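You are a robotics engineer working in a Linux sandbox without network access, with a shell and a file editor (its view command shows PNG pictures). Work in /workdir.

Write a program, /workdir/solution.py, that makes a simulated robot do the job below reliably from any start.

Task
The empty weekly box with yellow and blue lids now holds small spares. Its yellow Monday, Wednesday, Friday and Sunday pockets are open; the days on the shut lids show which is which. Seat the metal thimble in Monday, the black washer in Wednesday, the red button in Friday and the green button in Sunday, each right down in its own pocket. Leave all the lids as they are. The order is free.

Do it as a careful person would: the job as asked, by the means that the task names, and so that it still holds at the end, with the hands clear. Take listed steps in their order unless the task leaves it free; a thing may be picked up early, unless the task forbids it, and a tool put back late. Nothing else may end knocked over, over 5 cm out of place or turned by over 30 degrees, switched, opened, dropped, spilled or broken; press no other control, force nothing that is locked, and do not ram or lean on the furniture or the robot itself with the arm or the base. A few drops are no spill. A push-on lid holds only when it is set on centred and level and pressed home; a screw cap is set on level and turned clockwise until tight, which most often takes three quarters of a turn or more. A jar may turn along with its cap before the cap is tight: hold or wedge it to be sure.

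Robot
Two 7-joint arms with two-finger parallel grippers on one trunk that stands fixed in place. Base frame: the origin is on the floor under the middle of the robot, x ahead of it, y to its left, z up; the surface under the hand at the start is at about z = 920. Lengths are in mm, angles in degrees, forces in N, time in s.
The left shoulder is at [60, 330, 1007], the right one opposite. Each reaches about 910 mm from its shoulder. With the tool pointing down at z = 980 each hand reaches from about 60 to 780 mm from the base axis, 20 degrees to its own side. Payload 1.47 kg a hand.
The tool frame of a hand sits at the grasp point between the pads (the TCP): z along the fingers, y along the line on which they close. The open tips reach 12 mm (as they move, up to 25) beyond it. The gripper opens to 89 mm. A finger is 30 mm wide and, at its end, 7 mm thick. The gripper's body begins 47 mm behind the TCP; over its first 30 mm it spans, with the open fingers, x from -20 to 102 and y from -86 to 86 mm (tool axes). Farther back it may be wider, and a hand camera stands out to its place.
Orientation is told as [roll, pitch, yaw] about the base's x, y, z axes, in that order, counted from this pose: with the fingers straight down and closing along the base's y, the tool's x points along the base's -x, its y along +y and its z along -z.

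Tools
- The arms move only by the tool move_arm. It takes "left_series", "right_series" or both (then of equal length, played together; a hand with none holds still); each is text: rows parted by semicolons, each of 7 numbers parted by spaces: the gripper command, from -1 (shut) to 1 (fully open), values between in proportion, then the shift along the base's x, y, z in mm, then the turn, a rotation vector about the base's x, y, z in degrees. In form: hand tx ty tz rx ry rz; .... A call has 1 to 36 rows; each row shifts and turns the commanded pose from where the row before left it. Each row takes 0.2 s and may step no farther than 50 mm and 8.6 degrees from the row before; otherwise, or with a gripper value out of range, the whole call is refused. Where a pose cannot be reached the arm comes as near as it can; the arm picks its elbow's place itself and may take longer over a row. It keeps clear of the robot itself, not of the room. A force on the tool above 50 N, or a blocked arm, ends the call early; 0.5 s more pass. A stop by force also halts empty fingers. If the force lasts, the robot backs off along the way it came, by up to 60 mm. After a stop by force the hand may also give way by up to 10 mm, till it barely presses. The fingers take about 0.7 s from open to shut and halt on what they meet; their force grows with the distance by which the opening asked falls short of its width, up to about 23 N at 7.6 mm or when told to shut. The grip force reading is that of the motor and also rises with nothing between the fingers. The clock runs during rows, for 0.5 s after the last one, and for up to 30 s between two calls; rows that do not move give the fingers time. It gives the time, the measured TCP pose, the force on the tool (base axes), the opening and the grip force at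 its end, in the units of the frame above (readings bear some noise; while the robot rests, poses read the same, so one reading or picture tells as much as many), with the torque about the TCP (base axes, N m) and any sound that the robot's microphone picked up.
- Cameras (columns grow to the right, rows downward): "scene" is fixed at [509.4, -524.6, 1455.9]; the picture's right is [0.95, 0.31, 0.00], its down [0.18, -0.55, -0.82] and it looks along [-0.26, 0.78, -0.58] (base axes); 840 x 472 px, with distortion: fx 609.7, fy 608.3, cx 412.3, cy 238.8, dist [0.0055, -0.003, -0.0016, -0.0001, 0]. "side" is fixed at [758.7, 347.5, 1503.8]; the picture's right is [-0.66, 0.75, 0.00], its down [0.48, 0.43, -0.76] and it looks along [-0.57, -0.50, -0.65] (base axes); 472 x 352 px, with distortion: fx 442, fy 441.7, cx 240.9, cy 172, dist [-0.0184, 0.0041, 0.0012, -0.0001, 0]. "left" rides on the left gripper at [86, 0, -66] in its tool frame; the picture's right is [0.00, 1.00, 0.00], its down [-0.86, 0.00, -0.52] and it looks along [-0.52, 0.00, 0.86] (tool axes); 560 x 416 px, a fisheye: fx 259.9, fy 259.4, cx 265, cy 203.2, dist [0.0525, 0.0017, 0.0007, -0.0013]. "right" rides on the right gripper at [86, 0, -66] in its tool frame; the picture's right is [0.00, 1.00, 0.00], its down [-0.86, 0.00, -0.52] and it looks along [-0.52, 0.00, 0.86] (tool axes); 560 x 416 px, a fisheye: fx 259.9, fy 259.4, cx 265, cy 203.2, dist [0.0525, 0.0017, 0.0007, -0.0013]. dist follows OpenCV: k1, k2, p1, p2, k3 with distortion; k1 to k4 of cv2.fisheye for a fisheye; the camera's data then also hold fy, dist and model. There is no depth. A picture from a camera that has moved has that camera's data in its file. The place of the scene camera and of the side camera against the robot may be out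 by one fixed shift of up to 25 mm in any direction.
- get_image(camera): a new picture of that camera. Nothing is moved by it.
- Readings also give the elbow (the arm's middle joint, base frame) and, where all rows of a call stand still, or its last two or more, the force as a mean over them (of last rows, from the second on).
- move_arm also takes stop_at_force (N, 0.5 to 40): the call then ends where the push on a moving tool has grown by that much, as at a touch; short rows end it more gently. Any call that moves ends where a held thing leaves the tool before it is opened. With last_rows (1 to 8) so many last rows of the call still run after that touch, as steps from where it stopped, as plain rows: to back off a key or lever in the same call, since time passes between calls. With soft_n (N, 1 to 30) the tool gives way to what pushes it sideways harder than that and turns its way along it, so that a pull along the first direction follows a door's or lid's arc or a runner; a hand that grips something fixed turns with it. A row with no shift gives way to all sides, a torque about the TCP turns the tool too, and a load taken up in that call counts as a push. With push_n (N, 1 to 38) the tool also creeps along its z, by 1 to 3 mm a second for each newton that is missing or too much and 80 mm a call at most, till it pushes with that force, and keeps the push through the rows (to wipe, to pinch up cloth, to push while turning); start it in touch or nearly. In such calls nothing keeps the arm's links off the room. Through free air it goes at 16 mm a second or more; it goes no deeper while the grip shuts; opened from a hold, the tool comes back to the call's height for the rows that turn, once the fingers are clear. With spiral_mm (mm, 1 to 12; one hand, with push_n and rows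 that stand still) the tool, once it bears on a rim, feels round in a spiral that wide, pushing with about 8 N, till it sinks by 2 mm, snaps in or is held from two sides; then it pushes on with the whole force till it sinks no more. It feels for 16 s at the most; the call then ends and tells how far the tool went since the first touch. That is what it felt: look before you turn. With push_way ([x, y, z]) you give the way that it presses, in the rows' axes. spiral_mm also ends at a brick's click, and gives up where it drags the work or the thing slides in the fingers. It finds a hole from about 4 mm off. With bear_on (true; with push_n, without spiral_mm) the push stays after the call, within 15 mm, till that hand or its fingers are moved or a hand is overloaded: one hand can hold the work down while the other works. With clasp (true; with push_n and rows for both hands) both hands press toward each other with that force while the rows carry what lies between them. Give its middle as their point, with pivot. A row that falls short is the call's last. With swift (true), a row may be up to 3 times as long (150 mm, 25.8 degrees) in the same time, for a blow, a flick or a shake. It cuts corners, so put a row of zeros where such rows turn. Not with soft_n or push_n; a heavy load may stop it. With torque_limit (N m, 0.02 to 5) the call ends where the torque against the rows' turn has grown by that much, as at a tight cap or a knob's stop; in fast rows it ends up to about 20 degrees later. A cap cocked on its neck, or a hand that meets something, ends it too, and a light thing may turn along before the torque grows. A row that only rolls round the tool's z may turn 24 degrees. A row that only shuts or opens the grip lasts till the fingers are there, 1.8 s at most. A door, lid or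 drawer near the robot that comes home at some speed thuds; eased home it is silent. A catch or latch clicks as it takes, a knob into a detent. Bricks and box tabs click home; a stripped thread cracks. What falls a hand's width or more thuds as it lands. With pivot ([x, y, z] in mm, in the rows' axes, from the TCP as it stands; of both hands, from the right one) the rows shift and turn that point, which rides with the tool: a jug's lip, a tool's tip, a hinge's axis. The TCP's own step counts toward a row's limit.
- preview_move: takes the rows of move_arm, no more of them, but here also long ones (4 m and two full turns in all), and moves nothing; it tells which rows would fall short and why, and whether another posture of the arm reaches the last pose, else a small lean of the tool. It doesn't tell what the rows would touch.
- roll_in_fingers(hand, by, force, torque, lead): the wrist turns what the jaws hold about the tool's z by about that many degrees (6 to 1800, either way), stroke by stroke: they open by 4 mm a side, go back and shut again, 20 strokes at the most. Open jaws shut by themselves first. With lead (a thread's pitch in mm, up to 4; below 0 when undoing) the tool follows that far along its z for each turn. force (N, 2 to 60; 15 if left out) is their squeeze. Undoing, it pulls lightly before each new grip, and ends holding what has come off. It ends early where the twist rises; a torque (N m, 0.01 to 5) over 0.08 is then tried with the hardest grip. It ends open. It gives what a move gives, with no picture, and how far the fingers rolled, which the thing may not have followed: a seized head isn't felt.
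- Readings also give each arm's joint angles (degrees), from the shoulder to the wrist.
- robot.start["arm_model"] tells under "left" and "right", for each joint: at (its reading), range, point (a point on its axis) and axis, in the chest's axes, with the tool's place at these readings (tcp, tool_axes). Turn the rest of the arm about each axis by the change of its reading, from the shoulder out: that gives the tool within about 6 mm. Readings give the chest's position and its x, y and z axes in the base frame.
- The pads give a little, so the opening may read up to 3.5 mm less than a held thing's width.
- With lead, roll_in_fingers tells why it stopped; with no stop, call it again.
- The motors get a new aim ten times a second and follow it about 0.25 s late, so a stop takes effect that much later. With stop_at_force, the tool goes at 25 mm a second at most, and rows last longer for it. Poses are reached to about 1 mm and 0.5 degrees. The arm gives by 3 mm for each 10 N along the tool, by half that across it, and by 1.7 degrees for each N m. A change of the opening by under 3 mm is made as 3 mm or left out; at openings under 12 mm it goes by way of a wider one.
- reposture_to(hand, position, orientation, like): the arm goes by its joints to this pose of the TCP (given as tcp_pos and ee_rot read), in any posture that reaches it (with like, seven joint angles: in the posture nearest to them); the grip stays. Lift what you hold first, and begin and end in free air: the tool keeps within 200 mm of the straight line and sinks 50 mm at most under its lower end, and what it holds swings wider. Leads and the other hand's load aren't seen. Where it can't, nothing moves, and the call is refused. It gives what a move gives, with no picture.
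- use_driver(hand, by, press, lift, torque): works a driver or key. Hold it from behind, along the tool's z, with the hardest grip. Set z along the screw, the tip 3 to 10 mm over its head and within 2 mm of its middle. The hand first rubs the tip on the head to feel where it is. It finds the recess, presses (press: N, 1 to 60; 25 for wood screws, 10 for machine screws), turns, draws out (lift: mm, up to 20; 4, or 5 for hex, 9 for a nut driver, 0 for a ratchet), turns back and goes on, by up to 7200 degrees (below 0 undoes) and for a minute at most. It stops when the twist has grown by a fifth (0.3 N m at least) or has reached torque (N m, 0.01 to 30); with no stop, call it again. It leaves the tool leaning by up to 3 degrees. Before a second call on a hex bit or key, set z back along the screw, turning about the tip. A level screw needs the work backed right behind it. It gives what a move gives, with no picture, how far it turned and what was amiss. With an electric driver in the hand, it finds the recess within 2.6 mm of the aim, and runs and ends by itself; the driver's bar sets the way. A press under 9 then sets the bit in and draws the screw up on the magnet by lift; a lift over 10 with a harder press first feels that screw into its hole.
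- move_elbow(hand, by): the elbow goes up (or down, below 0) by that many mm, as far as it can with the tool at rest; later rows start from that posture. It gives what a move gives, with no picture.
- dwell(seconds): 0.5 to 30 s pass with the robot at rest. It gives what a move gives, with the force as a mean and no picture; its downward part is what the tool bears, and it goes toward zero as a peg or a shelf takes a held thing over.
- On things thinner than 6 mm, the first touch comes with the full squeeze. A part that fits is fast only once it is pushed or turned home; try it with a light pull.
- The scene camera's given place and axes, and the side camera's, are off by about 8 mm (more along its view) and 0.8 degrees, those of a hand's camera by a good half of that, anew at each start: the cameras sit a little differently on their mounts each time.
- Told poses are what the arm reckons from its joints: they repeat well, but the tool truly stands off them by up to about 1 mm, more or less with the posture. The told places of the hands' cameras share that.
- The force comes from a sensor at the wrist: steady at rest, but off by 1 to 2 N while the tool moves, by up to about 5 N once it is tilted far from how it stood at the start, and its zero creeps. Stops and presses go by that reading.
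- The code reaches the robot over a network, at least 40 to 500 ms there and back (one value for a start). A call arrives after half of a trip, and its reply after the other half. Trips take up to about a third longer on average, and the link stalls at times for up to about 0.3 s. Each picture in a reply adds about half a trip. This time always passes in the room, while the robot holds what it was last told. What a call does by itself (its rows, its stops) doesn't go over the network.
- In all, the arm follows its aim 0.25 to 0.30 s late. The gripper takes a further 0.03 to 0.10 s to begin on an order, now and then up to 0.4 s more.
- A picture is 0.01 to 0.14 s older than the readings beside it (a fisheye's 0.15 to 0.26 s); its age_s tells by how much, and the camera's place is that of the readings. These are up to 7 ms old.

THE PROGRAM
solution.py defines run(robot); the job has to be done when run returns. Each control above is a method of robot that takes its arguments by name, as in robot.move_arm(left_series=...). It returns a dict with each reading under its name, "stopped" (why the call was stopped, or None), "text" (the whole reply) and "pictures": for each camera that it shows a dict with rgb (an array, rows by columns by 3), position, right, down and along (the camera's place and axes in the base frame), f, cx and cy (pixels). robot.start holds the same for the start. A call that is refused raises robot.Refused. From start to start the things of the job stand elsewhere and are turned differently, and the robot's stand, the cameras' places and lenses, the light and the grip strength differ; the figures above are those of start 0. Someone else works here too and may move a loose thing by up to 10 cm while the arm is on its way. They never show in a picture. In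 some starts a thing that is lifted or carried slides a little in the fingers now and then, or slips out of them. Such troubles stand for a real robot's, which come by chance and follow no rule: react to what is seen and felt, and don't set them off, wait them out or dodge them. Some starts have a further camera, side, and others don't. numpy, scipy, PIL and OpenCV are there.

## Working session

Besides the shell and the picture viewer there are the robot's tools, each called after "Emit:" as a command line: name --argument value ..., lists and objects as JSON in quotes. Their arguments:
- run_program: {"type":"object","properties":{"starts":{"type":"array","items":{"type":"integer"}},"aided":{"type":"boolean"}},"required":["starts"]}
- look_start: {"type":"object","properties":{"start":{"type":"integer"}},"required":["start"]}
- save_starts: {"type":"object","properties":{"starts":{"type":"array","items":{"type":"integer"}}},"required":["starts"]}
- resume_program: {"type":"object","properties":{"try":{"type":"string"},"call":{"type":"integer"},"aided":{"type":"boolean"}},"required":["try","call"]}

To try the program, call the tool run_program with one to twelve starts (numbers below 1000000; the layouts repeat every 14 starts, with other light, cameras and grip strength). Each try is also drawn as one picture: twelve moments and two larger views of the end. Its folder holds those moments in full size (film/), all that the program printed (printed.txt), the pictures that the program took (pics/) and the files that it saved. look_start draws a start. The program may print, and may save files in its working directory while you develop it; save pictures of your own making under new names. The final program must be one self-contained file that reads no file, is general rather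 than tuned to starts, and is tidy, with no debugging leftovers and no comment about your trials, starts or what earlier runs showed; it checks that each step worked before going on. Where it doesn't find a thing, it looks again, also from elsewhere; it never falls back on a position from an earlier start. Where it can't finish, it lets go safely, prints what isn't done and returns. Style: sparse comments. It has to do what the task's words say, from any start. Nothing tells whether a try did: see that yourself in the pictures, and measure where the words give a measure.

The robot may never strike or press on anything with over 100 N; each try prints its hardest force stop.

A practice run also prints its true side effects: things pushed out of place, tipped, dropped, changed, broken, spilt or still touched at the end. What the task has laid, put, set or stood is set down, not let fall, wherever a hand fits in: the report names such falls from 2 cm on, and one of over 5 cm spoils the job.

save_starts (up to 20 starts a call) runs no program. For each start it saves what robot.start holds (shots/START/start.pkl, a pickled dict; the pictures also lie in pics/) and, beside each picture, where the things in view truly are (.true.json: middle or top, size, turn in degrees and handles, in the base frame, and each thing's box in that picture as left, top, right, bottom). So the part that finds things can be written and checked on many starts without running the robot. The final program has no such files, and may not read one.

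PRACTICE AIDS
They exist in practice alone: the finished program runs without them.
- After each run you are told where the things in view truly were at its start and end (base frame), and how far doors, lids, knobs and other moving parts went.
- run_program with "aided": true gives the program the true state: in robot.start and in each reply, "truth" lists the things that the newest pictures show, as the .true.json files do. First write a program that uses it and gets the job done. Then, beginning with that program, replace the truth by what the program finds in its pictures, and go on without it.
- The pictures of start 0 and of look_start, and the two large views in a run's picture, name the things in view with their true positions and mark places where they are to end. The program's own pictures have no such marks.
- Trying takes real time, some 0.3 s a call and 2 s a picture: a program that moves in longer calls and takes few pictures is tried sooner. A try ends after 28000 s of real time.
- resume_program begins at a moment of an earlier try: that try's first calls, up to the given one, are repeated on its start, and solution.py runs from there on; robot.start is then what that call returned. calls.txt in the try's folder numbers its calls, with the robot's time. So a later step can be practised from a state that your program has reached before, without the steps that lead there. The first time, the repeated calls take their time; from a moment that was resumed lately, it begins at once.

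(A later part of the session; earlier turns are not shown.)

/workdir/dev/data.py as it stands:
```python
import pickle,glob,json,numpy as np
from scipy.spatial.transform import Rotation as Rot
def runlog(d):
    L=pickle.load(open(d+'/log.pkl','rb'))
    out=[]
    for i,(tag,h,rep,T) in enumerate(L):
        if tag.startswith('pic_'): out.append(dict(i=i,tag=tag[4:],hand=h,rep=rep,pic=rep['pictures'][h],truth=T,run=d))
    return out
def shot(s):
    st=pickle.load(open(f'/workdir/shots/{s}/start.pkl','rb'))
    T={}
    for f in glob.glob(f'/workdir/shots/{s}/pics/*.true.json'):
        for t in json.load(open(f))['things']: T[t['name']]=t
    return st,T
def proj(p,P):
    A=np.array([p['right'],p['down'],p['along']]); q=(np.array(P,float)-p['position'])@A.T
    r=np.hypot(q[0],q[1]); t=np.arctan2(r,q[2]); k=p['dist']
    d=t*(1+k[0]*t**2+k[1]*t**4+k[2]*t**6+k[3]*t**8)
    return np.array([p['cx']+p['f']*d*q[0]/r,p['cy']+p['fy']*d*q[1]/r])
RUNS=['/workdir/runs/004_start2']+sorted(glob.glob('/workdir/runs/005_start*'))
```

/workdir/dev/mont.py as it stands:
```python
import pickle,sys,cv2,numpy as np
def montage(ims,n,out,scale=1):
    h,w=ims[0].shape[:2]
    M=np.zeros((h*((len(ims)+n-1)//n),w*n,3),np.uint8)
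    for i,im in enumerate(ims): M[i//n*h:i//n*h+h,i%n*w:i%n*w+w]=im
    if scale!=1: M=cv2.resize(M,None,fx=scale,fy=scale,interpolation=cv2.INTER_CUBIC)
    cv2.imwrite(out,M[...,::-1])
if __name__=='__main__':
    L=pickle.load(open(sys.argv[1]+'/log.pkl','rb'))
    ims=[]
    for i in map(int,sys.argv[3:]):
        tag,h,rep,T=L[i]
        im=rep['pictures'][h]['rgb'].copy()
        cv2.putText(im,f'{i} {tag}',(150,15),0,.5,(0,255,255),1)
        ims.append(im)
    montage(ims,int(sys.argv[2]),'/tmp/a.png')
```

View /tmp/a.png

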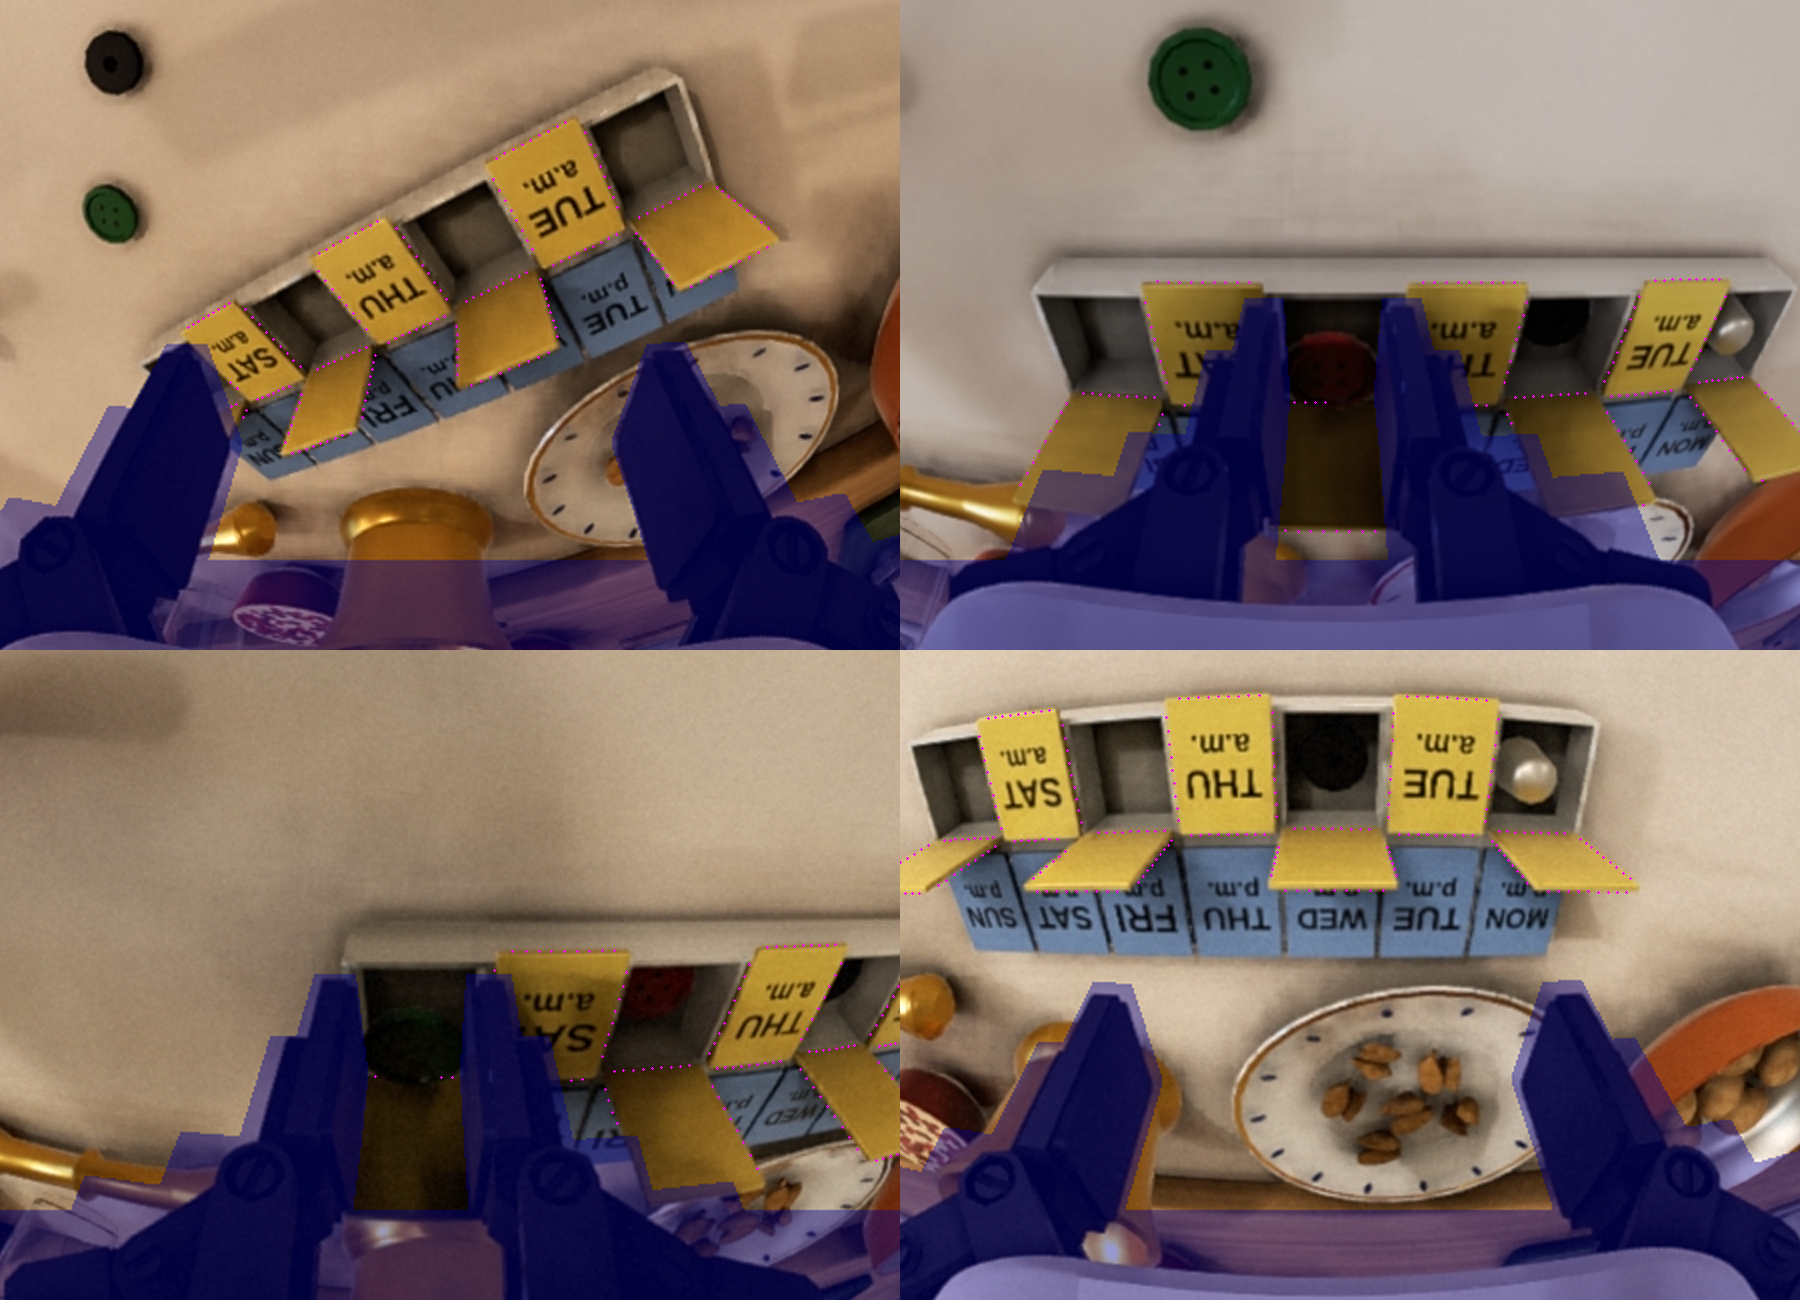

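```bash
cd /workdir/dev; cat > vis.py <<'E'
"""Seats a thimble, a washer and two buttons in the open pockets of a weekly pill box.

Lengths are in mm, angles in degrees. The fingers don't fit into a pocket, so each thing is
held at the very fingertips and let go with the tips just above the shut lids.
"""
import math
from collections import namedtuple

import cv2
import numpy as np
from scipy.optimize import least_squares
from scipy.spatial.transform import Rotation

COUNTER_Z = 920.0
UP = np.array([0.0, 0.0, 1.0])


# ---------------------------------------------------------------- shapes

def turn(yaw):
    return Rotation.from_euler("z", yaw, degrees=True).as_matrix()


def unit(v):
    return v / (np.linalg.norm(v, axis=-1, keepdims=True) + 1e-9)


def cuboid(xs, ys, zs):
    return np.array([[x, y, z] for x in xs for y in ys for z in zs], float)


def lathe(*rings):
    angles = np.linspace(0, 2 * np.pi, 32, endpoint=False)
    return np.array([[r * np.cos(a), r * np.sin(a), h] for r, h in rings for a in angles])


def lid(v, angle):
    plate = cuboid((-41.5, 0.3), (-15.05, 15.05), (-0.85, 0.85))
    return Rotation.from_euler("y", angle, degrees=True).apply(plate) + [-3.0, v, 19.15]


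# The box's frame: u runs from the yellow row to the blue row, v from Sunday to Monday, h up from its foot.
# A box pose is x, y, the z of its foot, and yaw.
BOX_HALF = np.array([44.5, 113.0])
POCKET_U, POCKET_FLOOR, SHUT_TOP, OPEN_TOP = -21.0, 2.0, 20.0, 61.0
OPEN_V = {"Monday": 96.0, "Wednesday": 32.0, "Friday": -32.0, "Sunday": -96.0}
SHUT_V = (64.0, 0.0, -64.0)
LIDS = [lid(v, 0) for v in SHUT_V] + [lid(v, 85) for v in OPEN_V.values()]

# colour names the cue that sets a thing off; grip_at is how far above its foot the fingertips take it.
Thing = namedtuple("Thing", "name day colour width height grip_at")
THIMBLE = Thing("thimble", "Monday", "metal", 19.0, 21.0, 9.0)
THINGS = (THIMBLE,
          Thing("black washer", "Wednesday", "black", 22.0, 4.0, 0.5),
          Thing("red button", "Friday", "red", 25.0, 4.0, 0.5),
          Thing("green button", "Sunday", "green", 25.0, 4.0, 0.5))

# Where a thing is: the point under its middle, how well it fitted, and the heading of a thimble on its side.
Spot = namedtuple("Spot", "point score heading")


def shape_of(thing, heading=None):
    if thing is not THIMBLE:
        return lathe((thing.width / 2, 0), (thing.width / 2, thing.height))
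    shape = lathe((9.3, 0), (7.6, 15), (6.0, 18.5), (3.0, 20.6))
    if heading is None:
        return shape
    shape = Rotation.from_euler("yz", [96, heading], degrees=True).apply(shape - 10 * UP)
    return shape - shape[:, 2].min() * UP


def to_room(box, points):
    return np.asarray(points, float) @ turn(box[3]).T + box[:3]


def to_box(box, points):
    return (np.asarray(points, float) - box[:3]) @ turn(box[3])


def pocket_of(box, thing):
    return to_room(box, [POCKET_U, OPEN_V[thing.day], POCKET_FLOOR])


# A finger, piece by piece: from and to which height above its tip, and how thick.
FINGER = ((0, 20, 7), (20, 42, 11), (42, 54, 20), (54, 80, 33))
FINGER_HALF_WIDTH = 15.0


def tip_reach(opening):
    """How far the fingertips stand beyond the TCP; their linkage swings them out as they shut."""
    return math.sqrt(55.0 ** 2 - (opening / 2 - 8.9) ** 2) - 30.0


# ---------------------------------------------------------------- pictures

def sample(image, px):
    flat = px.astype(np.float32).reshape(-1, px.shape[-2], 2)
    return cv2.remap(image, flat, None, cv2.INTER_LINEAR, borderValue=0).reshape(px.shape[:-1] + image.shape[2:])


def level_grid(centre, half, z, step):
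    xs, ys = (c + np.arange(-h, h + step / 2, step) for c, h in zip(centre, half))
    return np.stack(np.meshgrid(xs, ys, [z], indexing="ij"), -1)[:, :, 0]


def masked_mean(image, shown, area):
    """The mean of what is shown under the area laid on each pixel, and which share of it is shown."""
    kernel = area.astype(np.float32) / area.sum()
    share = cv2.filter2D(shown, -1, kernel, borderType=cv2.BORDER_CONSTANT)
    total = cv2.filter2D(image * shown, -1, kernel, borderType=cv2.BORDER_CONSTANT)
    return total / np.maximum(share, 0.05), share


def ramp(image, low, high):
    return np.clip((image - low) / (high - low), 0, 1).astype(np.float32)


class View:
    """A hand camera's picture. mount corrects the camera's told place: a shift and a turn in its own axes."""

    def __init__(self, picture, mount, tcp, tool_axes, opening):
        self.told_position = np.array(picture["position"], float)
        self.told_axes = np.array([picture["right"], picture["down"], picture["along"]], float)
        self.focal = np.array([picture["f"], picture["fy"]])
        self.centre = np.array([picture["cx"], picture["cy"]])
        self.dist = picture["dist"]
        self.tcp, self.tool_axes, self.opening = tcp, tool_axes, opening
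        self.rgb = cv2.GaussianBlur(picture["rgb"].astype(np.float32), (0, 0), 0.7)
        r, g, b = np.moveaxis(self.rgb, 2, 0)
        self.yellow = cv2.morphologyEx((np.minimum(r, g) - b) / (g + b + 40), cv2.MORPH_CLOSE, np.ones((5, 5)))
        self.blue = (b - r) / (r + b + 40)
        self.set_mount(mount)
        self.mask_gripper()

    def set_mount(self, mount):
        self.position = self.told_position + mount[:3] @ self.told_axes
        self.axes = Rotation.from_rotvec(mount[3:], degrees=True).as_matrix() @ self.told_axes

    def project(self, points):
        q = (points - self.position) @ self.axes.T
        r = np.hypot(q[..., 0], q[..., 1]) + 1e-9
        angle = np.minimum(np.arctan2(r, q[..., 2]), 1.5)
        bent = angle * np.polyval([*self.dist[::-1], 1.0], angle ** 2)
        return q[..., :2] * (bent / r)[..., None] * self.focal + self.centre

    def mask_gripper(self):
        """shown is 1 where the picture shows the room, 0 on the gripper and outside the lens's circle."""
        mask = np.zeros(self.rgb.shape[:2], np.uint8)
        cv2.circle(mask, tuple(int(c) for c in self.centre), int(1.12 * self.focal[0]), 1, -1)
        mask[int(0.86 * len(mask)):] = 0
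        tip, half = tip_reach(self.opening), self.opening / 2
        for low, high, thick in FINGER:
            for side in (-1, 1):
                piece = cuboid((-FINGER_HALF_WIDTH, FINGER_HALF_WIDTH), (side * half, side * (half + thick)),
                               (tip - low, tip - high))
                px = self.project(self.tcp + piece @ self.tool_axes.T)
                cv2.fillConvexPoly(mask, cv2.convexHull(px.round().astype(np.int32)), 0)
        self.shown = cv2.erode(mask, np.ones((5, 5)), borderValue=0).astype(np.float32)

    def shows(self, px):
        return (sample(self.shown, px) > 0.9).astype(np.float32)

    def cues(self, near):
        """Colour cues, balanced on the counter's colour round a point."""
        px = self.project(level_grid(near, (130, 130), near[2], 5))
        colours = sample(self.rgb, px)[self.shows(px) > 0]
        if len(colours) < 50:
            colours = self.rgb[self.shown > 0]
        bright = colours[colours.sum(1) >= np.percentile(colours.sum(1), 35)]
        r, g, b = np.moveaxis(self.rgb / np.median(bright, 0), 2, 0)
        total = r + g + b + 0.15
        light = np.log(total / 3.15)
        tint = (np.maximum(np.maximum(r, g), b) - np.minimum(np.minimum(r, g), b)) / total
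        return {"red": (r - np.maximum(g, b)) / total / 0.4, "green": (g - np.maximum(r, b)) / total / 0.15,
                "black": -light, "metal": -light / 0.25, "light": light, "tint": tint,
                "counter": ramp(-tint, -0.11, -0.06) * ramp(light, -1.0, -0.7)}


# ---------------------------------------------------------------- finding the box

def lid_outlines(view, box):
    """Points on the yellow lids' silhouettes: box-frame places, outward pixel normals, lid numbers."""
    eye = to_box(box, view.position)
    hulls = [cv2.convexHull(view.project(to_room(box, corners)).astype(np.float32)) for corners in LIDS]
    found = []
    for number, corners in enumerate(LIDS):
        middle = corners.mean(0)
        faces = {(bit, on): corners[[i for i in range(8) if i & bit == on]].mean(0)
                 for bit in (1, 2, 4) for on in (0, bit)}
        facing = {key: (face - middle) @ (eye - face) > 0 for key, face in faces.items()}
        for i, bit in ((i, bit) for i in range(8) for bit in (2, 4) if not i & bit):
            if sum(facing[other, i & other] for other in (1, 2, 4) if other != bit) != 1:
                continue
            points = np.linspace(corners[i], corners[i | bit], 11)[1:-1]
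            px = view.project(to_room(box, points))
            normals = unit(np.gradient(px, axis=0))[:, ::-1] * [1, -1]
            normals *= np.sign((px[4] - view.project(to_room(box, middle))) @ normals[4])
            for point, outside, normal in zip(points, px + 2 * normals, normals):
                if all(cv2.pointPolygonTest(hull, tuple(outside), True) < -4
                       for other, hull in enumerate(hulls) if other != number):
                    found.append((*point, *normal, number))
    found = np.array(found).reshape(-1, 6)
    return found[:, :3], found[:, 3:5], found[:, 5].astype(int)


Edges = namedtuple("Edges", "points px normals tried hit")


def lid_edges(view, box, reach):
    """Looks up to reach pixels across the lids' outlines for the end of the yellow. tried and hit count by lid."""
    points, normals, numbers = lid_outlines(view, box)
    if not len(points):
        return Edges(points, normals, normals, np.zeros(len(LIDS)), np.zeros(len(LIDS)))
    px = view.project(to_room(box, points))
    offsets = np.arange(-reach - 1.5, reach + 1.6, 0.5)
    lines = px[:, None] + offsets[:, None] * normals[:, None]
    tried = view.shows(lines).min(1) > 0
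    profile = sample(view.yellow, lines)
    fall = profile[:, :-4] - profile[:, 4:]
    best = fall[:, 1:-1].argmax(1) + 1
    before, peak, after = (fall[np.arange(len(px)), best + k] for k in (-1, 0, 1))
    hit = tried & (peak > 0.055) & (peak >= before) & (peak >= after)
    offset = offsets[best + 2] + 0.25 * (after - before) / (2 * peak - before - after + 1e-6)
    counts = (np.bincount(numbers[which], minlength=len(LIDS)) for which in (tried, hit))
    return Edges(points[hit], (px + offset[:, None] * normals)[hit], normals[hit], *counts)


def edge_misses(view, box, edges):
    return ((view.project(to_room(box, edges.points)) - edges.px) * edges.normals).sum(1)


def fit_box(view, box, reaches=(8, 4, 2.5), free_height=False):
    """Draws a box pose onto the lids' edges. Gives None unless all the lids in sight then fit."""
    box = np.array(box, float)
    stiffness = np.array([0.02, 0.02, 0.02 if free_height else 30.0, 0.05])
    for reach in reaches:
        edges = lid_edges(view, box, reach)
        if len(edges.px) < 30:
            return None
        box = box + least_squares(lambda d: np.r_[edge_misses(view, box + d, edges), d * stiffness],
                                  np.zeros(4), loss="soft_l1", f_scale=0.5).x
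    edges = lid_edges(view, box, reaches[-1])
    in_sight = edges.tried >= 12
    fits = (in_sight.sum() >= 3 and edges.hit.sum() >= 0.7 * edges.tried.sum()
            and (edges.hit >= 0.3 * edges.tried)[in_sight].all()
            and np.median(np.abs(edge_misses(view, box, edges))) < 1.0)
    return box if fits else None


def rough_box(view, foot_z):
    """The best match, at any yaw, for three shut yellow lids beside a blue row; None if there is none."""
    step = 3.0
    grid = level_grid((520, 0), (330, 510), foot_z + SHUT_TOP, step)
    px = view.project(grid)
    shown = view.shows(px)
    yellow, blue = ramp(sample(view.yellow, px), 0.13, 0.25), ramp(sample(view.blue, px), -0.02, 0.08)
    patch = level_grid((0, 0), (150, 150), 0, step)
    best, best_score = None, 0.12
    for yaw in range(-180, 180, 5):
        u, v, _ = np.moveaxis(patch @ turn(yaw), 2, 0)
        row = (np.abs(u + 23.5) < 19) & (np.abs(v) < 144)
        shut = row & (np.min([np.abs(v - at) for at in SHUT_V], 0) < 15)
        on_lids, share = masked_mean(yellow, shown, shut)
        between = masked_mean(yellow, shown, row & ~shut & (u < -18))[0]
        behind = masked_mean(blue, shown, (np.abs(u - 24) < 20) & (np.abs(v) < BOX_HALF[1]))[0]
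        score = np.maximum(on_lids - 0.7 * between, 0) * np.minimum(behind, 0.6) * np.minimum(share + 0.3, 1)
        at = np.unravel_index(score.argmax(), score.shape)
        if score[at] > best_score:
            best, best_score = np.array([*grid[at][:2], foot_z, yaw]), score[at]
    return best


def find_box(view, foot_z, free_height=False):
    rough = rough_box(view, foot_z)
    return None if rough is None else fit_box(view, rough, (8, 6, 4, 3), free_height)


def calibrate(views, boxes):
    """The camera's mount and the box's pose that explain all the views together, or None if none do."""
    edges = [lid_edges(view, box, 4) for view, box in zip(views, boxes)]

    def misses(x):
        for view in views:
            view.set_mount(x[:6])
        return np.concatenate([edge_misses(view, x[6:], e) for view, e in zip(views, edges)]
                              + [x[:3] / 10, x[3:6]])

    x = np.r_[np.zeros(6), boxes[0]]
    for _ in range(2):
        x = least_squares(misses, x, loss="soft_l1", f_scale=0.5).x
        worst = np.percentile(np.abs(misses(x)), 80)
        for view in views:
            view.mask_gripper()
        edges = [lid_edges(view, x[6:], 3) for view in views]
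    if worst > 1.5 or any(e.hit.sum() < 0.6 * e.tried.sum() for e in edges):
        return None
    return x[:6], x[6:]


# ---------------------------------------------------------------- finding the things

def outline(view, points, count=48):
    """Evenly spaced pixels on a convex shape's silhouette, and their outward normals."""
    hull = cv2.convexHull(view.project(points).astype(np.float32))[:, 0]
    ring = np.vstack([hull, hull[:1]])
    length = np.r_[0, np.cumsum(np.linalg.norm(np.diff(ring, axis=0), axis=1))]
    at = np.linspace(0, length[-1], count, endpoint=False)
    px = np.stack([np.interp(at, length, ring[:, k]) for k in (0, 1)], 1)
    normals = unit(np.roll(px, -1, 0) - np.roll(px, 1, 0))[:, ::-1] * [1, -1]
    return px, normals * np.sign(((px - px.mean(0)) * normals).sum())


def fit_shape(view, cue, shape, point, reach):
    """Slides a shape on its level till the cue drops best across its silhouette. Gives its point and a score to 1."""
    point, score = np.array(point, float), 0.0
    for span, step in ((reach, 1.0), (1.0, 0.25)):
        shifts = level_grid((0, 0), (span, span), 0, step).reshape(-1, 3)
        middle = point + shape.mean(0)
        px, normals = outline(view, point + shape)
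        px = px + (view.project(middle + shifts) - view.project(middle))[:, None]
        inner, outer = px - 1.5 * normals, px + 1.5 * normals
        shown = view.shows(inner) * view.shows(outer)
        drop = np.tanh(2 * (sample(cue, inner) - sample(cue, outer)))
        scores = (drop * shown).sum(1) / np.maximum(shown.sum(1), 0.5 * len(normals))
        point, score = point + shifts[scores.argmax()], scores.max()
    return point, float(score)


def fit_thing(view, cue, thing, point, reach):
    spot = Spot(*fit_shape(view, cue, shape_of(thing), point, reach), None)
    if thing is THIMBLE:
        lying = max((Spot(*fit_shape(view, cue, shape_of(thing, heading), spot.point, 5), heading)
                     for heading in range(0, 360, 20)), key=lambda s: s.score)
        if lying.score > spot.score + 0.08:
            return lying
    return spot


def looks_like(view, cues, thing, spot):
    """Whether the colours within the fitted silhouette are the thing's."""
    px, _ = outline(view, spot.point + shape_of(thing, spot.heading))
    px = px.mean(0) + np.linspace(0.1, 0.8, 8)[:, None, None] * (px - px.mean(0))
    shown = view.shows(px) > 0
    if shown.mean() < 0.5:
        return False
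    inside = {name: sample(cue, px)[shown] for name, cue in cues.items()}
    light, tint = np.median(inside["light"]), np.median(inside["tint"])
    if thing.colour == "metal":
        sheen = np.percentile(inside["light"], 98) - np.percentile(inside["light"], 20)
        return light > -1.0 and tint < 0.11 and sheen > 0.17
    if thing.colour == "black":
        return light < -1.1 and tint < 0.12
    return np.percentile(inside[thing.colour], 30) > 0.6


def on_box(box, points, margin=0.0):
    return (np.abs(to_box(box, points)[..., :2]) < BOX_HALF + margin).all(-1)


def find_thing(view, thing, box, centre, half):
    """The thing's best match on the counter within half of centre, or None."""
    step, radius = 1.5, thing.width / 2
    cues = view.cues(np.array([*centre[:2], box[2]]))
    cue = cues[thing.colour]
    grid = level_grid(centre, np.add(half, 25), box[2] + 0.6 * thing.height, step)
    px = view.project(grid)
    shown = view.shows(px)
    hull = cv2.convexHull(view.project(to_room(box, cuboid((-41, 41), (-113, 113), (0, SHUT_TOP)))).astype(np.int32))
    boxed = sample(cv2.fillConvexPoly(np.zeros_like(view.shown), hull, 1), px)
    if thing is THIMBLE:
        flat = sample(cues["light"], px)
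        smooth = cv2.medianBlur((ramp(flat, -1.5, 0.5) * 255).astype(np.uint8), 31) / 127.5 - 1.5
        strength = ramp(np.abs(flat - smooth), 0.03, 0.2)
    else:
        strength = ramp(sample(cue, px), *((0.8, 1.3) if thing.colour == "black" else (0.3, 0.8)))
    distance = np.linalg.norm(level_grid((0, 0), (30, 30), 0, step), axis=2)
    ring = (distance > radius + 5) & (distance < radius + 12)
    inside, share = masked_mean(strength * (1 - boxed), shown, distance < radius - 1)
    around = masked_mean(strength, shown * (1 - boxed), ring)[0]
    bare = masked_mean(sample(cues["counter"], px), shown * (1 - boxed), ring)[0]
    promise = (inside - around) * (bare > 0.6) * (share > 0.6)
    peaks = np.argwhere((promise == cv2.dilate(promise, np.ones((11, 11)))) & (promise > 0.2))
    spots = []
    for at in sorted(map(tuple, peaks), key=lambda at: -promise[at])[:6]:
        spot = fit_thing(view, cue, thing, [*grid[at][:2], box[2]], 7)
        if spot.score > 0.5 and looks_like(view, cues, thing, spot):
            spots.append((spot.score + 0.5 * bare[at] + 0.5 * promise[at], spot))
    return max(spots, key=lambda s: s[0])[1] if spots else None
E
cat > common.py <<'E'
from data import *
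import importlib,sys,os
sys.path.insert(0,'/workdir')
V=importlib.import_module(os.environ.get('MOD','vis'))
def mkview(e,mount=np.zeros(6)):
    h=e['hand']; R=Rot.from_euler('xyz',e['rep'][h+'_ee_rot'],degrees=True).as_matrix()@np.diag([-1,1,-1])
    return V.View(e['pic'],mount,np.array(e['rep'][h+'_tcp_pos']),R,e['rep'][h+'_width'])
def truebox(T):
    c=(np.array(T['monday morning cell']['top'])+T['sunday morning cell']['top'])/2
    return np.array([c[0]+21,c[1],920,0.])
TN={'thimble':'thimble','black washer':'tap washer','red button':'red coat button','green button':'green coat button'}
np.set_printoptions(precision=1,suppress=True,linewidth=200)
E
cat > t_box.py <<'E'
from common import *
import time
cal={}
for d in RUNS[1:]:
    D=runlog(d)
    for h in ('left','right'):
        E=[e for e in D if e['hand']==h and e['tag'] in('survey','cal')]
        tb=truebox(E[0]['truth']); Vs=[mkview(e) for e in E]
        t=time.time(); B=[V.find_box(v,920,True) for v in Vs]; t1=time.time()
        print(d[-7:],h,[None if b is None else b-tb for b in B],round(t1-t,1))
        ok=[i for i,b in enumerate(B) if b is not None]
        c=V.calibrate([Vs[i] for i in ok],[B[i] for i in ok]); cal[d,h]=c
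        print('   ',c and (c[0],c[1]-tb),round(time.time()-t1,1))
        if c is None: continue
        s=''
        for e in D:
            if e['hand']==h and e['tag'] in('front','over','check'):
                b=V.fit_box(mkview(e,c[0]),c[1]); s+=' %s %s'%(e['tag'][0],None if b is None else (b-c[1])[[0,1,3]])
        print('   ',s)
pickle.dump(cal,open('cal.pkl','wb'))
for s in range(14):
    st,T=shot(s); tb=truebox(T); o=[]
    for h in ('left','right'):
        b=V.rough_box(mkview(dict(hand=h,rep=st,pic=st['pictures'][h])),920); o.append(None if b is None else b-tb)
    print(s,o)
E
time python3 t_box.py
```

```text
_start1 left [array([-6.7, -2.6,  5.1,  0.2]), array([-6.6,  0.7,  4.8,  0.4]), array([-1.1, -6.6,  3.9,  0.3]), array([-7. , -2.9,  1.7,  0.5])] 4.7
    (array([ 1.9,  2.2,  6.8,  0.2, -0.1, -0.3]), array([-0.3, -0.6, -0.2, -0. ])) 0.1
     f [-0.1  0.2  0. ] o [ 0.1 -0.3  0. ] c [0.1 0.1 0.1] f None o [ 0.  -0.1 -0. ] c [0.1 0.2 0.1]
_start1 right [array([-0.5, -1. ,  0.7, -0.2]), array([-0.6, -0.9,  2. , -0.3]), array([ 0.3, -0.5,  2.9, -0.4]), array([-0.9, -1. ,  1.8, -0.4])] 4.7
    (array([-1.2, -1.4,  1.6,  0.4, -0.2,  0. ]), array([ 0.1, -1.3,  0.8, -0.2])) 0.1
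     f None o [-0.1  0.2  0. ] c [0.  0.3 0. ] f [ 0.8  0.9 -0.2] o [0.4 0.8 0. ] c [0.2 0.3 0.2]
start10 left [array([ 3.7,  6.6, -2.8,  0.2]), array([ 5.8,  4.4, -2.6,  0.3]), array([-4.1,  4.6, -2.9,  0.2]), array([ 4.2,  6.2, -1.8,  0.4])] 4.7
    (array([-5.6,  1.4, -4.8, -0.3,  0.4, -0.5]), array([ 0.6, -0.8,  1.4, -0.4])) 0.1
     f [ 0.5 -1.3  0.2] o [ 0.1 -0.9  0.1] c [-0.5  0.4  0.1] f None o [0.5 0.  0.2] c [-0.1  0.3  0. ]
start10 right [array([-0.8, -0.4, -5.8,  0. ]), array([-1. , -1.3, -4.8, -0. ]), array([-1.1,  1.4, -4.4, -0.2]), array([ 0.5, -0.3, -5.5, -0.2])] 4.7
    (array([-0.1,  3.3, -2.8,  0.2, -0.2,  0.4]), array([ 0.3,  0.3, -0.5,  0.4])) 0.1
     f [-0.1  0.5 -0.3] o [ 0.2  0.1 -0.1] c [-0.4 -0.3 -0. ] f [ 0.2  1.2 -0. ] o [-0.6  0.2  0.1] c [-0.7 -0.1  0. ]
_start3 left [array([-2.6,  0.8,  0.5, -0.1]), array([-1.1,  3. , -0.3, -0. ]), array([-1.3, -1.7, -0.9,  0. ]), array([-0.8,  1.5, -1.9, -0.1])] 4.8
    (array([-2.8,  2.9,  0.2,  0.2, -0.5,  0. ]), array([1.4, 0.5, 0.9, 0.2])) 0.1
     f [-0.4  0.2  0. ] o [ 0.5 -0.5  0. ] c [ 0.6 -0.2  0. ] f None o [ 0.2  0.1 -0.1] c [-0.1 -0.2  0. ]
_start3 right [array([ 0.5, -2.6, -0. , -0.7]), array([ 2.9, -3. , -0.2, -0.7]), array([-2.3, -1.6,  1.4, -0.9]), array([ 0.2, -2.8,  0.7, -1.1])] 4.7
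    (array([ 3.9, -2.8,  0.9,  0.8,  0.2,  1.1]), array([ 0.7,  0.5, -0.4,  0.3])) 0.1
     f None o [ 0.2  0.5 -0.1] c [0.1 0.2 0. ] f [-0.5  1.1 -0.2] o [-1.1  0.6  0.1] c [-0.5  0.2  0. ]
_start8 left [array([-7.1,  2.7, 16. , -0. ]), array([-3.8,  5.3, 15.2, -0.1]), array([-5.6, -5.6, 15.5,  0.2]), array([-11. ,   2.6,  11.7,   0.1])] 4.7
    (array([-2.8, -2.2, 16.8,  0.2,  0.1,  0.3]), array([ 0.9, -0.8,  0.2,  0.4])) 0.1
     f [1.1 0.4 0.3] o [ 0.7  0.2 -0. ] c [ 0.3 -0.4  0.1] f None o [ 0.4 -0.1  0. ] c [-0.2 -0.4 -0. ]
_start8 right [array([-3.6, -5.1,  5.7, -0.1]), array([-0.6, -5.7,  6.3, -0.1]), array([-4.9,  1.7,  6.8, -0.5]), array([-5.5, -4.4,  4.1, -0.3])] 4.4
    (array([ 2.7, -1.9,  9. ,  0.6, -0.6,  0.4]), array([ 0.9,  0.3, -1.5,  0.3])) 0.1
     f [-0.1  0.6 -0.1] f None o [-0.1  0.   0. ] c [-0.5 -1.1 -0. ] f [-0.5  1.3 -0.1] o [-0.8  0.6  0. ] c [-1.   0.   0.2]
0 [array([-3.,  6.,  0.,  0.]), array([-3.,  3.,  0.,  0.])]
1 [array([-3., -5.,  0.,  0.]), array([0., 1., 0., 0.])]
2 [array([  95., -145.,    0.,   60.]), array([ 8., -1.,  0.,  0.])]
3 [array([-5.,  2.,  0.,  0.]), array([-2., -4.,  0.,  0.])]
4 [array([ 2., -1.,  0.,  0.]), array([-7., -1.,  0.,  0.])]
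5 [array([-2., -1.,  0.,  0.]), array([-2., -7.,  0.,  0.])]
6 [array([-8.,  3.,  0.,  0.]), array([-5., -3.,  0.,  0.])]
7 [array([-2., -6.,  0.,  0.]), array([-5., -6.,  0.,  0.])]
8 [array([ 0., -3.,  0.,  0.]), array([-3., -3.,  0.,  0.])]
9 [array([7., 3., 0., 0.]), array([10., -3.,  0.,  0.])]
10 [array([2., 7., 0., 0.]), array([-7., -5.,  0.,  0.])]
11 [array([0., 0., 0., 0.]), array([0., 0., 0., 0.])]
12 [array([-2.,  0.,  0.,  0.]), array([4., 0., 0., 0.])]
13 [array([-4., -7.,  0.,  0.]), array([-1., -4.,  0.,  0.])]
real	1m13.514s
user	1m13.434s
sys	0m0.248s
```

```bash
cd /workdir/dev; cat > t_item.py <<'E'
from common import *
import time
cal=pickle.load(open('cal.pkl','rb'))
for d in RUNS[1:]:
    D=runlog(d)
    for e in D:
        c=cal[d,e['hand']]; v=mkview(e,c[0])
        if e['tag']=='front':
            ed=V.lid_edges(v,c[1],2.5); print(d[-7:],e['i'],'front',ed.tried,ed.hit,np.median(abs(V.edge_misses(v,c[1],ed))).round(2))
for d in RUNS[1:]:
    D=runlog(d)
    for e in D:
        c=cal[d,e['hand']]; v=mkview(e,c[0]); box=c[1]
        if e['tag'] in ('survey',):
            s='';t0=time.time()
            for th in V.THINGS:
                P=np.array(e['truth'][TN[th.name]]['centre'])
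                sp=V.find_thing(v,th,box,box[:2]-[50,0],(220,400))
                s+=' | '+th.name[:3]+(' [in]' if V.on_box(box,P) else '')+(' None' if sp is None else ' %s %.2f %s'%((sp.point-P)[:2],sp.score,sp.heading))
            print(d[-7:],e['i'],e['tag'],s,round(time.time()-t0,1))
        if e['tag'] in ('above','hover','low'):
            th=min(V.THINGS,key=lambda th:np.linalg.norm((np.array(e['truth'][TN[th.name]]['centre'])-v.tcp-([-60,0,0] if e['tag']=='above' else 0))[:2]))
            P=np.array(e['truth'][TN[th.name]]['centre'])
            sp=V.find_thing(v,th,box,P[:2],(120,120))
            print('    ',e['i'],e['tag'],th.name[:3],' None' if sp is None else ' %s %.2f %s'%((sp.point-P)[:2],sp.score,sp.heading),end=';\n' if e['tag']=='low' else ';')
E
time python3 t_item.py
```

```text
_start1 26 front [ 8 34 33  7  5 24 27] [ 8 34 33  7  5 22 23] 0.39
_start1 48 front [ 3  5 34  3  9  2 21] [ 3  5 34  3  9  2 20] 0.57
_start1 80 front [34  2  5 20  0 11  4] [33  2  5 19  0 11  4] 0.61
_start1 102 front [32 34  0 25 18  0 11] [30 33  0 20 18  0 11] 0.73
start10 26 front [ 8 34 33  7  6 24 32] [ 8 34 29  7  6 23 26] 0.68
start10 48 front [ 1  3 30  0 11  0 22] [ 1  3 29  0 11  0 20] 1.05
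start10 80 front [25  2  2 25  0 13  0] [25  2  2 24  0 13  0] 0.5
start10 102 front [33 25  2 31 24  0 14] [33 25  2 20 24  0 14] 0.67
_start3 26 front [ 7 34 33  8  5 26 33] [ 7 34 33  8  5 24 26] 0.69
_start3 48 front [ 2  2 27  0  9  1 24] [ 2  2 27  0  9  1 22] 0.73
_start3 80 front [34  4  1 20  3 11  0] [27  4  1 19  3 11  0] 0.88
_start3 102 front [32 34  5 23 19  5 13] [31 33  5 18 16  5 13] 0.81
_start8 26 front [11 34 33  7  9 18 21] [11 32 33  7  9 18 17] 1.06
_start8 48 front [ 0  9 34  0  9  3 15] [ 0  9 34  0  9  3 15] 1.07
_start8 80 front [34 14 11 20 12  1 10] [32 14 11 19 12  1 10] 0.41
_start8 98 front [34  6  3 20  4 11  0] [34  6  3 19  4 11  0] 0.32
_start8 120 front [32 34  5 22 19  4 12] [31 34  4 17 18  4 12] 0.82
_start1 3 survey  | thi [-0.6  1.9] 0.95 80 | bla [-0.6 -0.9] 0.99 None | red [-0.8 -0.6] 0.88 None | gre [-0.3 -1.4] 0.78 None 0.3
     11 above thi  [135.8  14.8] 0.81 80;     13 hover thi  [-3.2  0. ] 0.76 200;     15 low thi  [ 1.  -0.5] 0.68 340;
     35 hover bla  [-0.8 -0.8] 0.98 None;     37 low bla  [-0.5 -0.5] 0.96 None;
_start1 59 survey  | thi [in] None | bla [in] None | red [ 0.1 -1.1] 0.78 None | gre [-0.4 -1.1] 0.78 None 0.4
     67 hover red  [ 0.5 -1.5] 0.63 None;     69 low red  [ 1.  -1.5] 0.58 None;
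     89 hover gre  [ 0.5 -1.2] 0.62 None;     91 low gre  [ 0.8 -1.5] 0.58 None;
start10 3 survey  | thi None | bla [ 0.1 -0.1] 0.96 None | red [ 0.6 -0.1] 0.78 None | gre [ 0.1 -0.6] 0.70 None 0.3
     11 above thi  [2.5 1. ] 0.72 40;     13 hover thi  [ 0.8 -0.5] 0.65 None;     15 low thi  [-2.8 -0.2] 0.64 200;
     35 hover bla  [ 0.8 -0.8] 0.94 None;     37 low bla  [ 0.5 -0.8] 0.92 None;
start10 59 survey  | thi [in] [ 105.3 -505.9] 0.76 20 | bla [in] None | red [-0.4 -0.9] 0.79 None | gre [ 0.3 -0.4] 0.87 None 0.3
     67 hover red  [ 0.2 -0.5] 0.72 None;     69 low red  [0.2 0. ] 0.65 None;
     89 hover gre  [0.2 0. ] 0.73 None;     91 low gre  [0.5 0. ] 0.65 None;
_start3 3 survey  | thi [2.4 1.5] 0.81 40 | bla [ 1.4 -0.3] 0.97 None | red [ 0.9 -0. ] 0.86 None | gre [ 1.9 -0.8] 0.66 None 0.4
     11 above thi  [10.2  5.5] 0.59 None;     13 hover thi  [1.5 0.2] 0.77 None;     15 low thi  [3.2 0. ] 0.70 0;
     35 hover bla  [0.5 0.2] 0.96 None;     37 low bla  [0.8 0. ] 0.94 None;
_start3 59 survey  | thi [in] [-174.3   76.2] 0.70 80 | bla [in] None | red [ 0.2 -0.3] 0.77 None | gre [ 1.4 -0.5] 0.76 None 0.3
     67 hover red  [1.  0.8] 0.68 None;     69 low red  [1.5 0.2] 0.59 None;
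     89 hover gre  [0.8 1.2] 0.66 None;     91 low gre  [1.  0.8] 0.61 None;
_start8 3 survey  | thi [ 2.1 -1. ] 0.86 40 | bla [ 0.4 -2.5] 0.95 None | red [-0.1 -1.8] 0.79 None | gre [ 1.4 -2.8] 0.66 None 0.3
     11 above thi  [10.2  7.8] 0.72 None;     13 hover thi  [  80.5 -111.8] 0.85 180;     15 low thi  [-2.8  0.5] 0.61 200;
     35 hover bla  [ 0.2 -0.5] 0.91 None;     37 low bla  [ 0.2 -0.5] 0.88 None;
_start8 59 survey  | thi [in] None | bla [in] None | red [-0.1 -0.4] 0.82 None | gre [ 1.1 -0.2] 0.81 None 0.3
     67 hover red  [ 1.  -0.2] 0.69 None;     69 low red  [-0.5  0. ] 0.55 None;
     85 hover red  [ 0.8 -0.5] 0.69 None;     87 low red  [-1.2 -0.2] 0.55 None;
     107 hover gre  [0.2 0. ] 0.68 None;     109 low gre  [1. 0.] 0.61 None;
real	0m5.733s
user	0m5.762s
sys	0m0.200s
```

```bash
cd /workdir/dev; cat > t_th.py <<'E'
from common import *
from mont import montage
import cv2
cal=pickle.load(open('cal.pkl','rb'))
ims=[];ims2=[]
for d in RUNS[1:]:
    D=runlog(d)
    for e in D[:7]:
        if e['tag'] not in ('above','hover','low'): continue
        c=cal[d,e['hand']]; v=mkview(e,c[0]); box=c[1]
        P=np.array(e['truth']['thimble']['centre'])+(box-truebox(e['truth']))[:3]; P[2]=box[2]
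        u=v.project(P+[0,0,10]); half=int(20*260/np.linalg.norm(P-v.position)); k=120/half
        M=np.array([[k,0,120-k*u[0]],[0,k,120-k*u[1]]])
        im=cv2.warpAffine(e['pic']['rgb'],M,(240,240),flags=cv2.INTER_CUBIC)
        px,_=V.outline(v,P+V.shape_of(V.THIMBLE),24)
        for p in px: cv2.circle(im,tuple((M@[*p,1]).round().astype(int)),1,(255,0,255),-1)
        ims.append(im)
montage(ims,6,'/tmp/a.png')
E
python3 t_th.py
```

```text
(no output)
```

View /tmp/a.png

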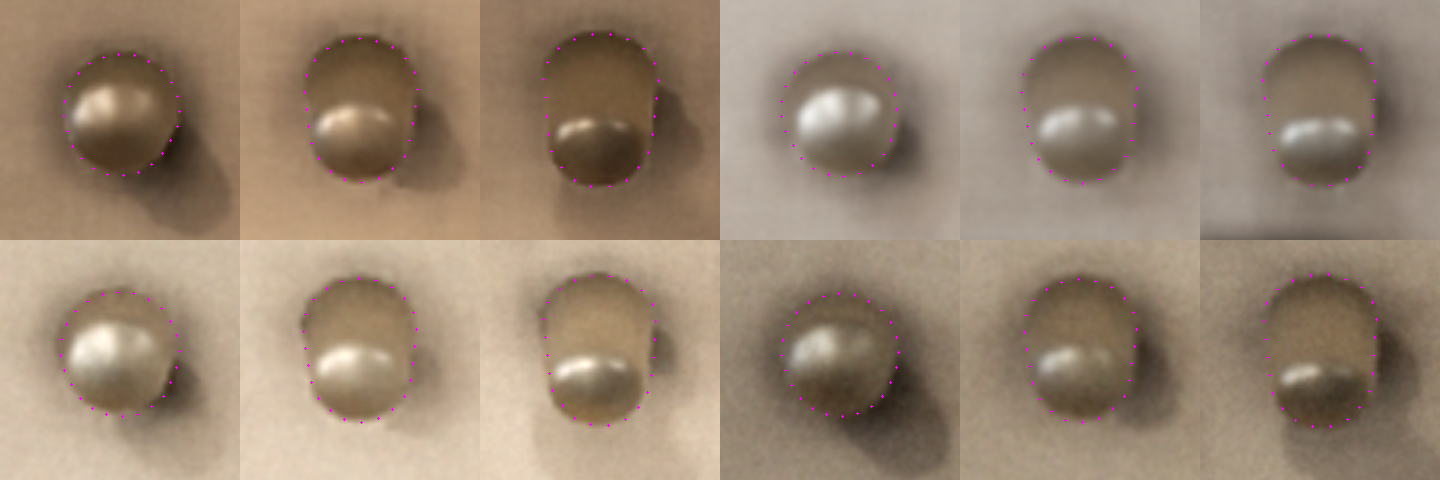

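```bash
cd /workdir/dev; cat > t_th2.py <<'E'
from common import *
from mont import montage
import cv2
cal=pickle.load(open('cal.pkl','rb'))
rows=[[],[],[]]
def add(v,rgb,P):
    u=v.project(P+[0,0,10]); half=30*260/np.linalg.norm(P-v.position); k=60/half
    M=np.array([[k,0,60-k*u[0]],[0,k,60-k*u[1]]])
    W=lambda x:cv2.warpAffine(x,M,(120,120),flags=cv2.INTER_CUBIC)
    rows[0].append(W(rgb))
    f=cv2.GaussianBlur(rgb.astype(np.float32),(0,0),1.0)+5
    w=W(np.log((f[...,0]+f[...,1])/2/f[...,2])); w-=np.median(w)
    rows[1].append(np.dstack([(100+w*700).clip(0,255).astype(np.uint8)]*3))
    l=np.log(v.rgb.sum(2)+10); l=W(l-cv2.GaussianBlur(l,(0,0),2.0))
    rows[2].append(np.dstack([(128+l*1000).clip(0,255).astype(np.uint8)]*3))
out=[]
for d in RUNS[1:]:
    D=runlog(d)
    for e in D[:7]:
        if e['tag'] not in ('survey','hover','low'): continue
        c=cal[d,e['hand']]; v=mkview(e,c[0]); box=c[1]
        P=np.array(e['truth']['thimble']['centre'])+(box-truebox(e['truth']))[:3]; P[2]=box[2]
        add(v,e['pic']['rgb'],P)
out+=sum(rows,[]); rows=[[],[],[]]
for s in range(12):
    st,T=shot(s); P=np.array(T['thimble']['centre'])-[0,0,10]
    add(mkview(dict(hand='left',rep=st,pic=st['pictures']['left'])),st['pictures']['left']['rgb'],P)
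out+=sum(rows,[])
montage(out,12,'/tmp/a.png')
E
python3 t_th2.py
```

```text
(no output)
```

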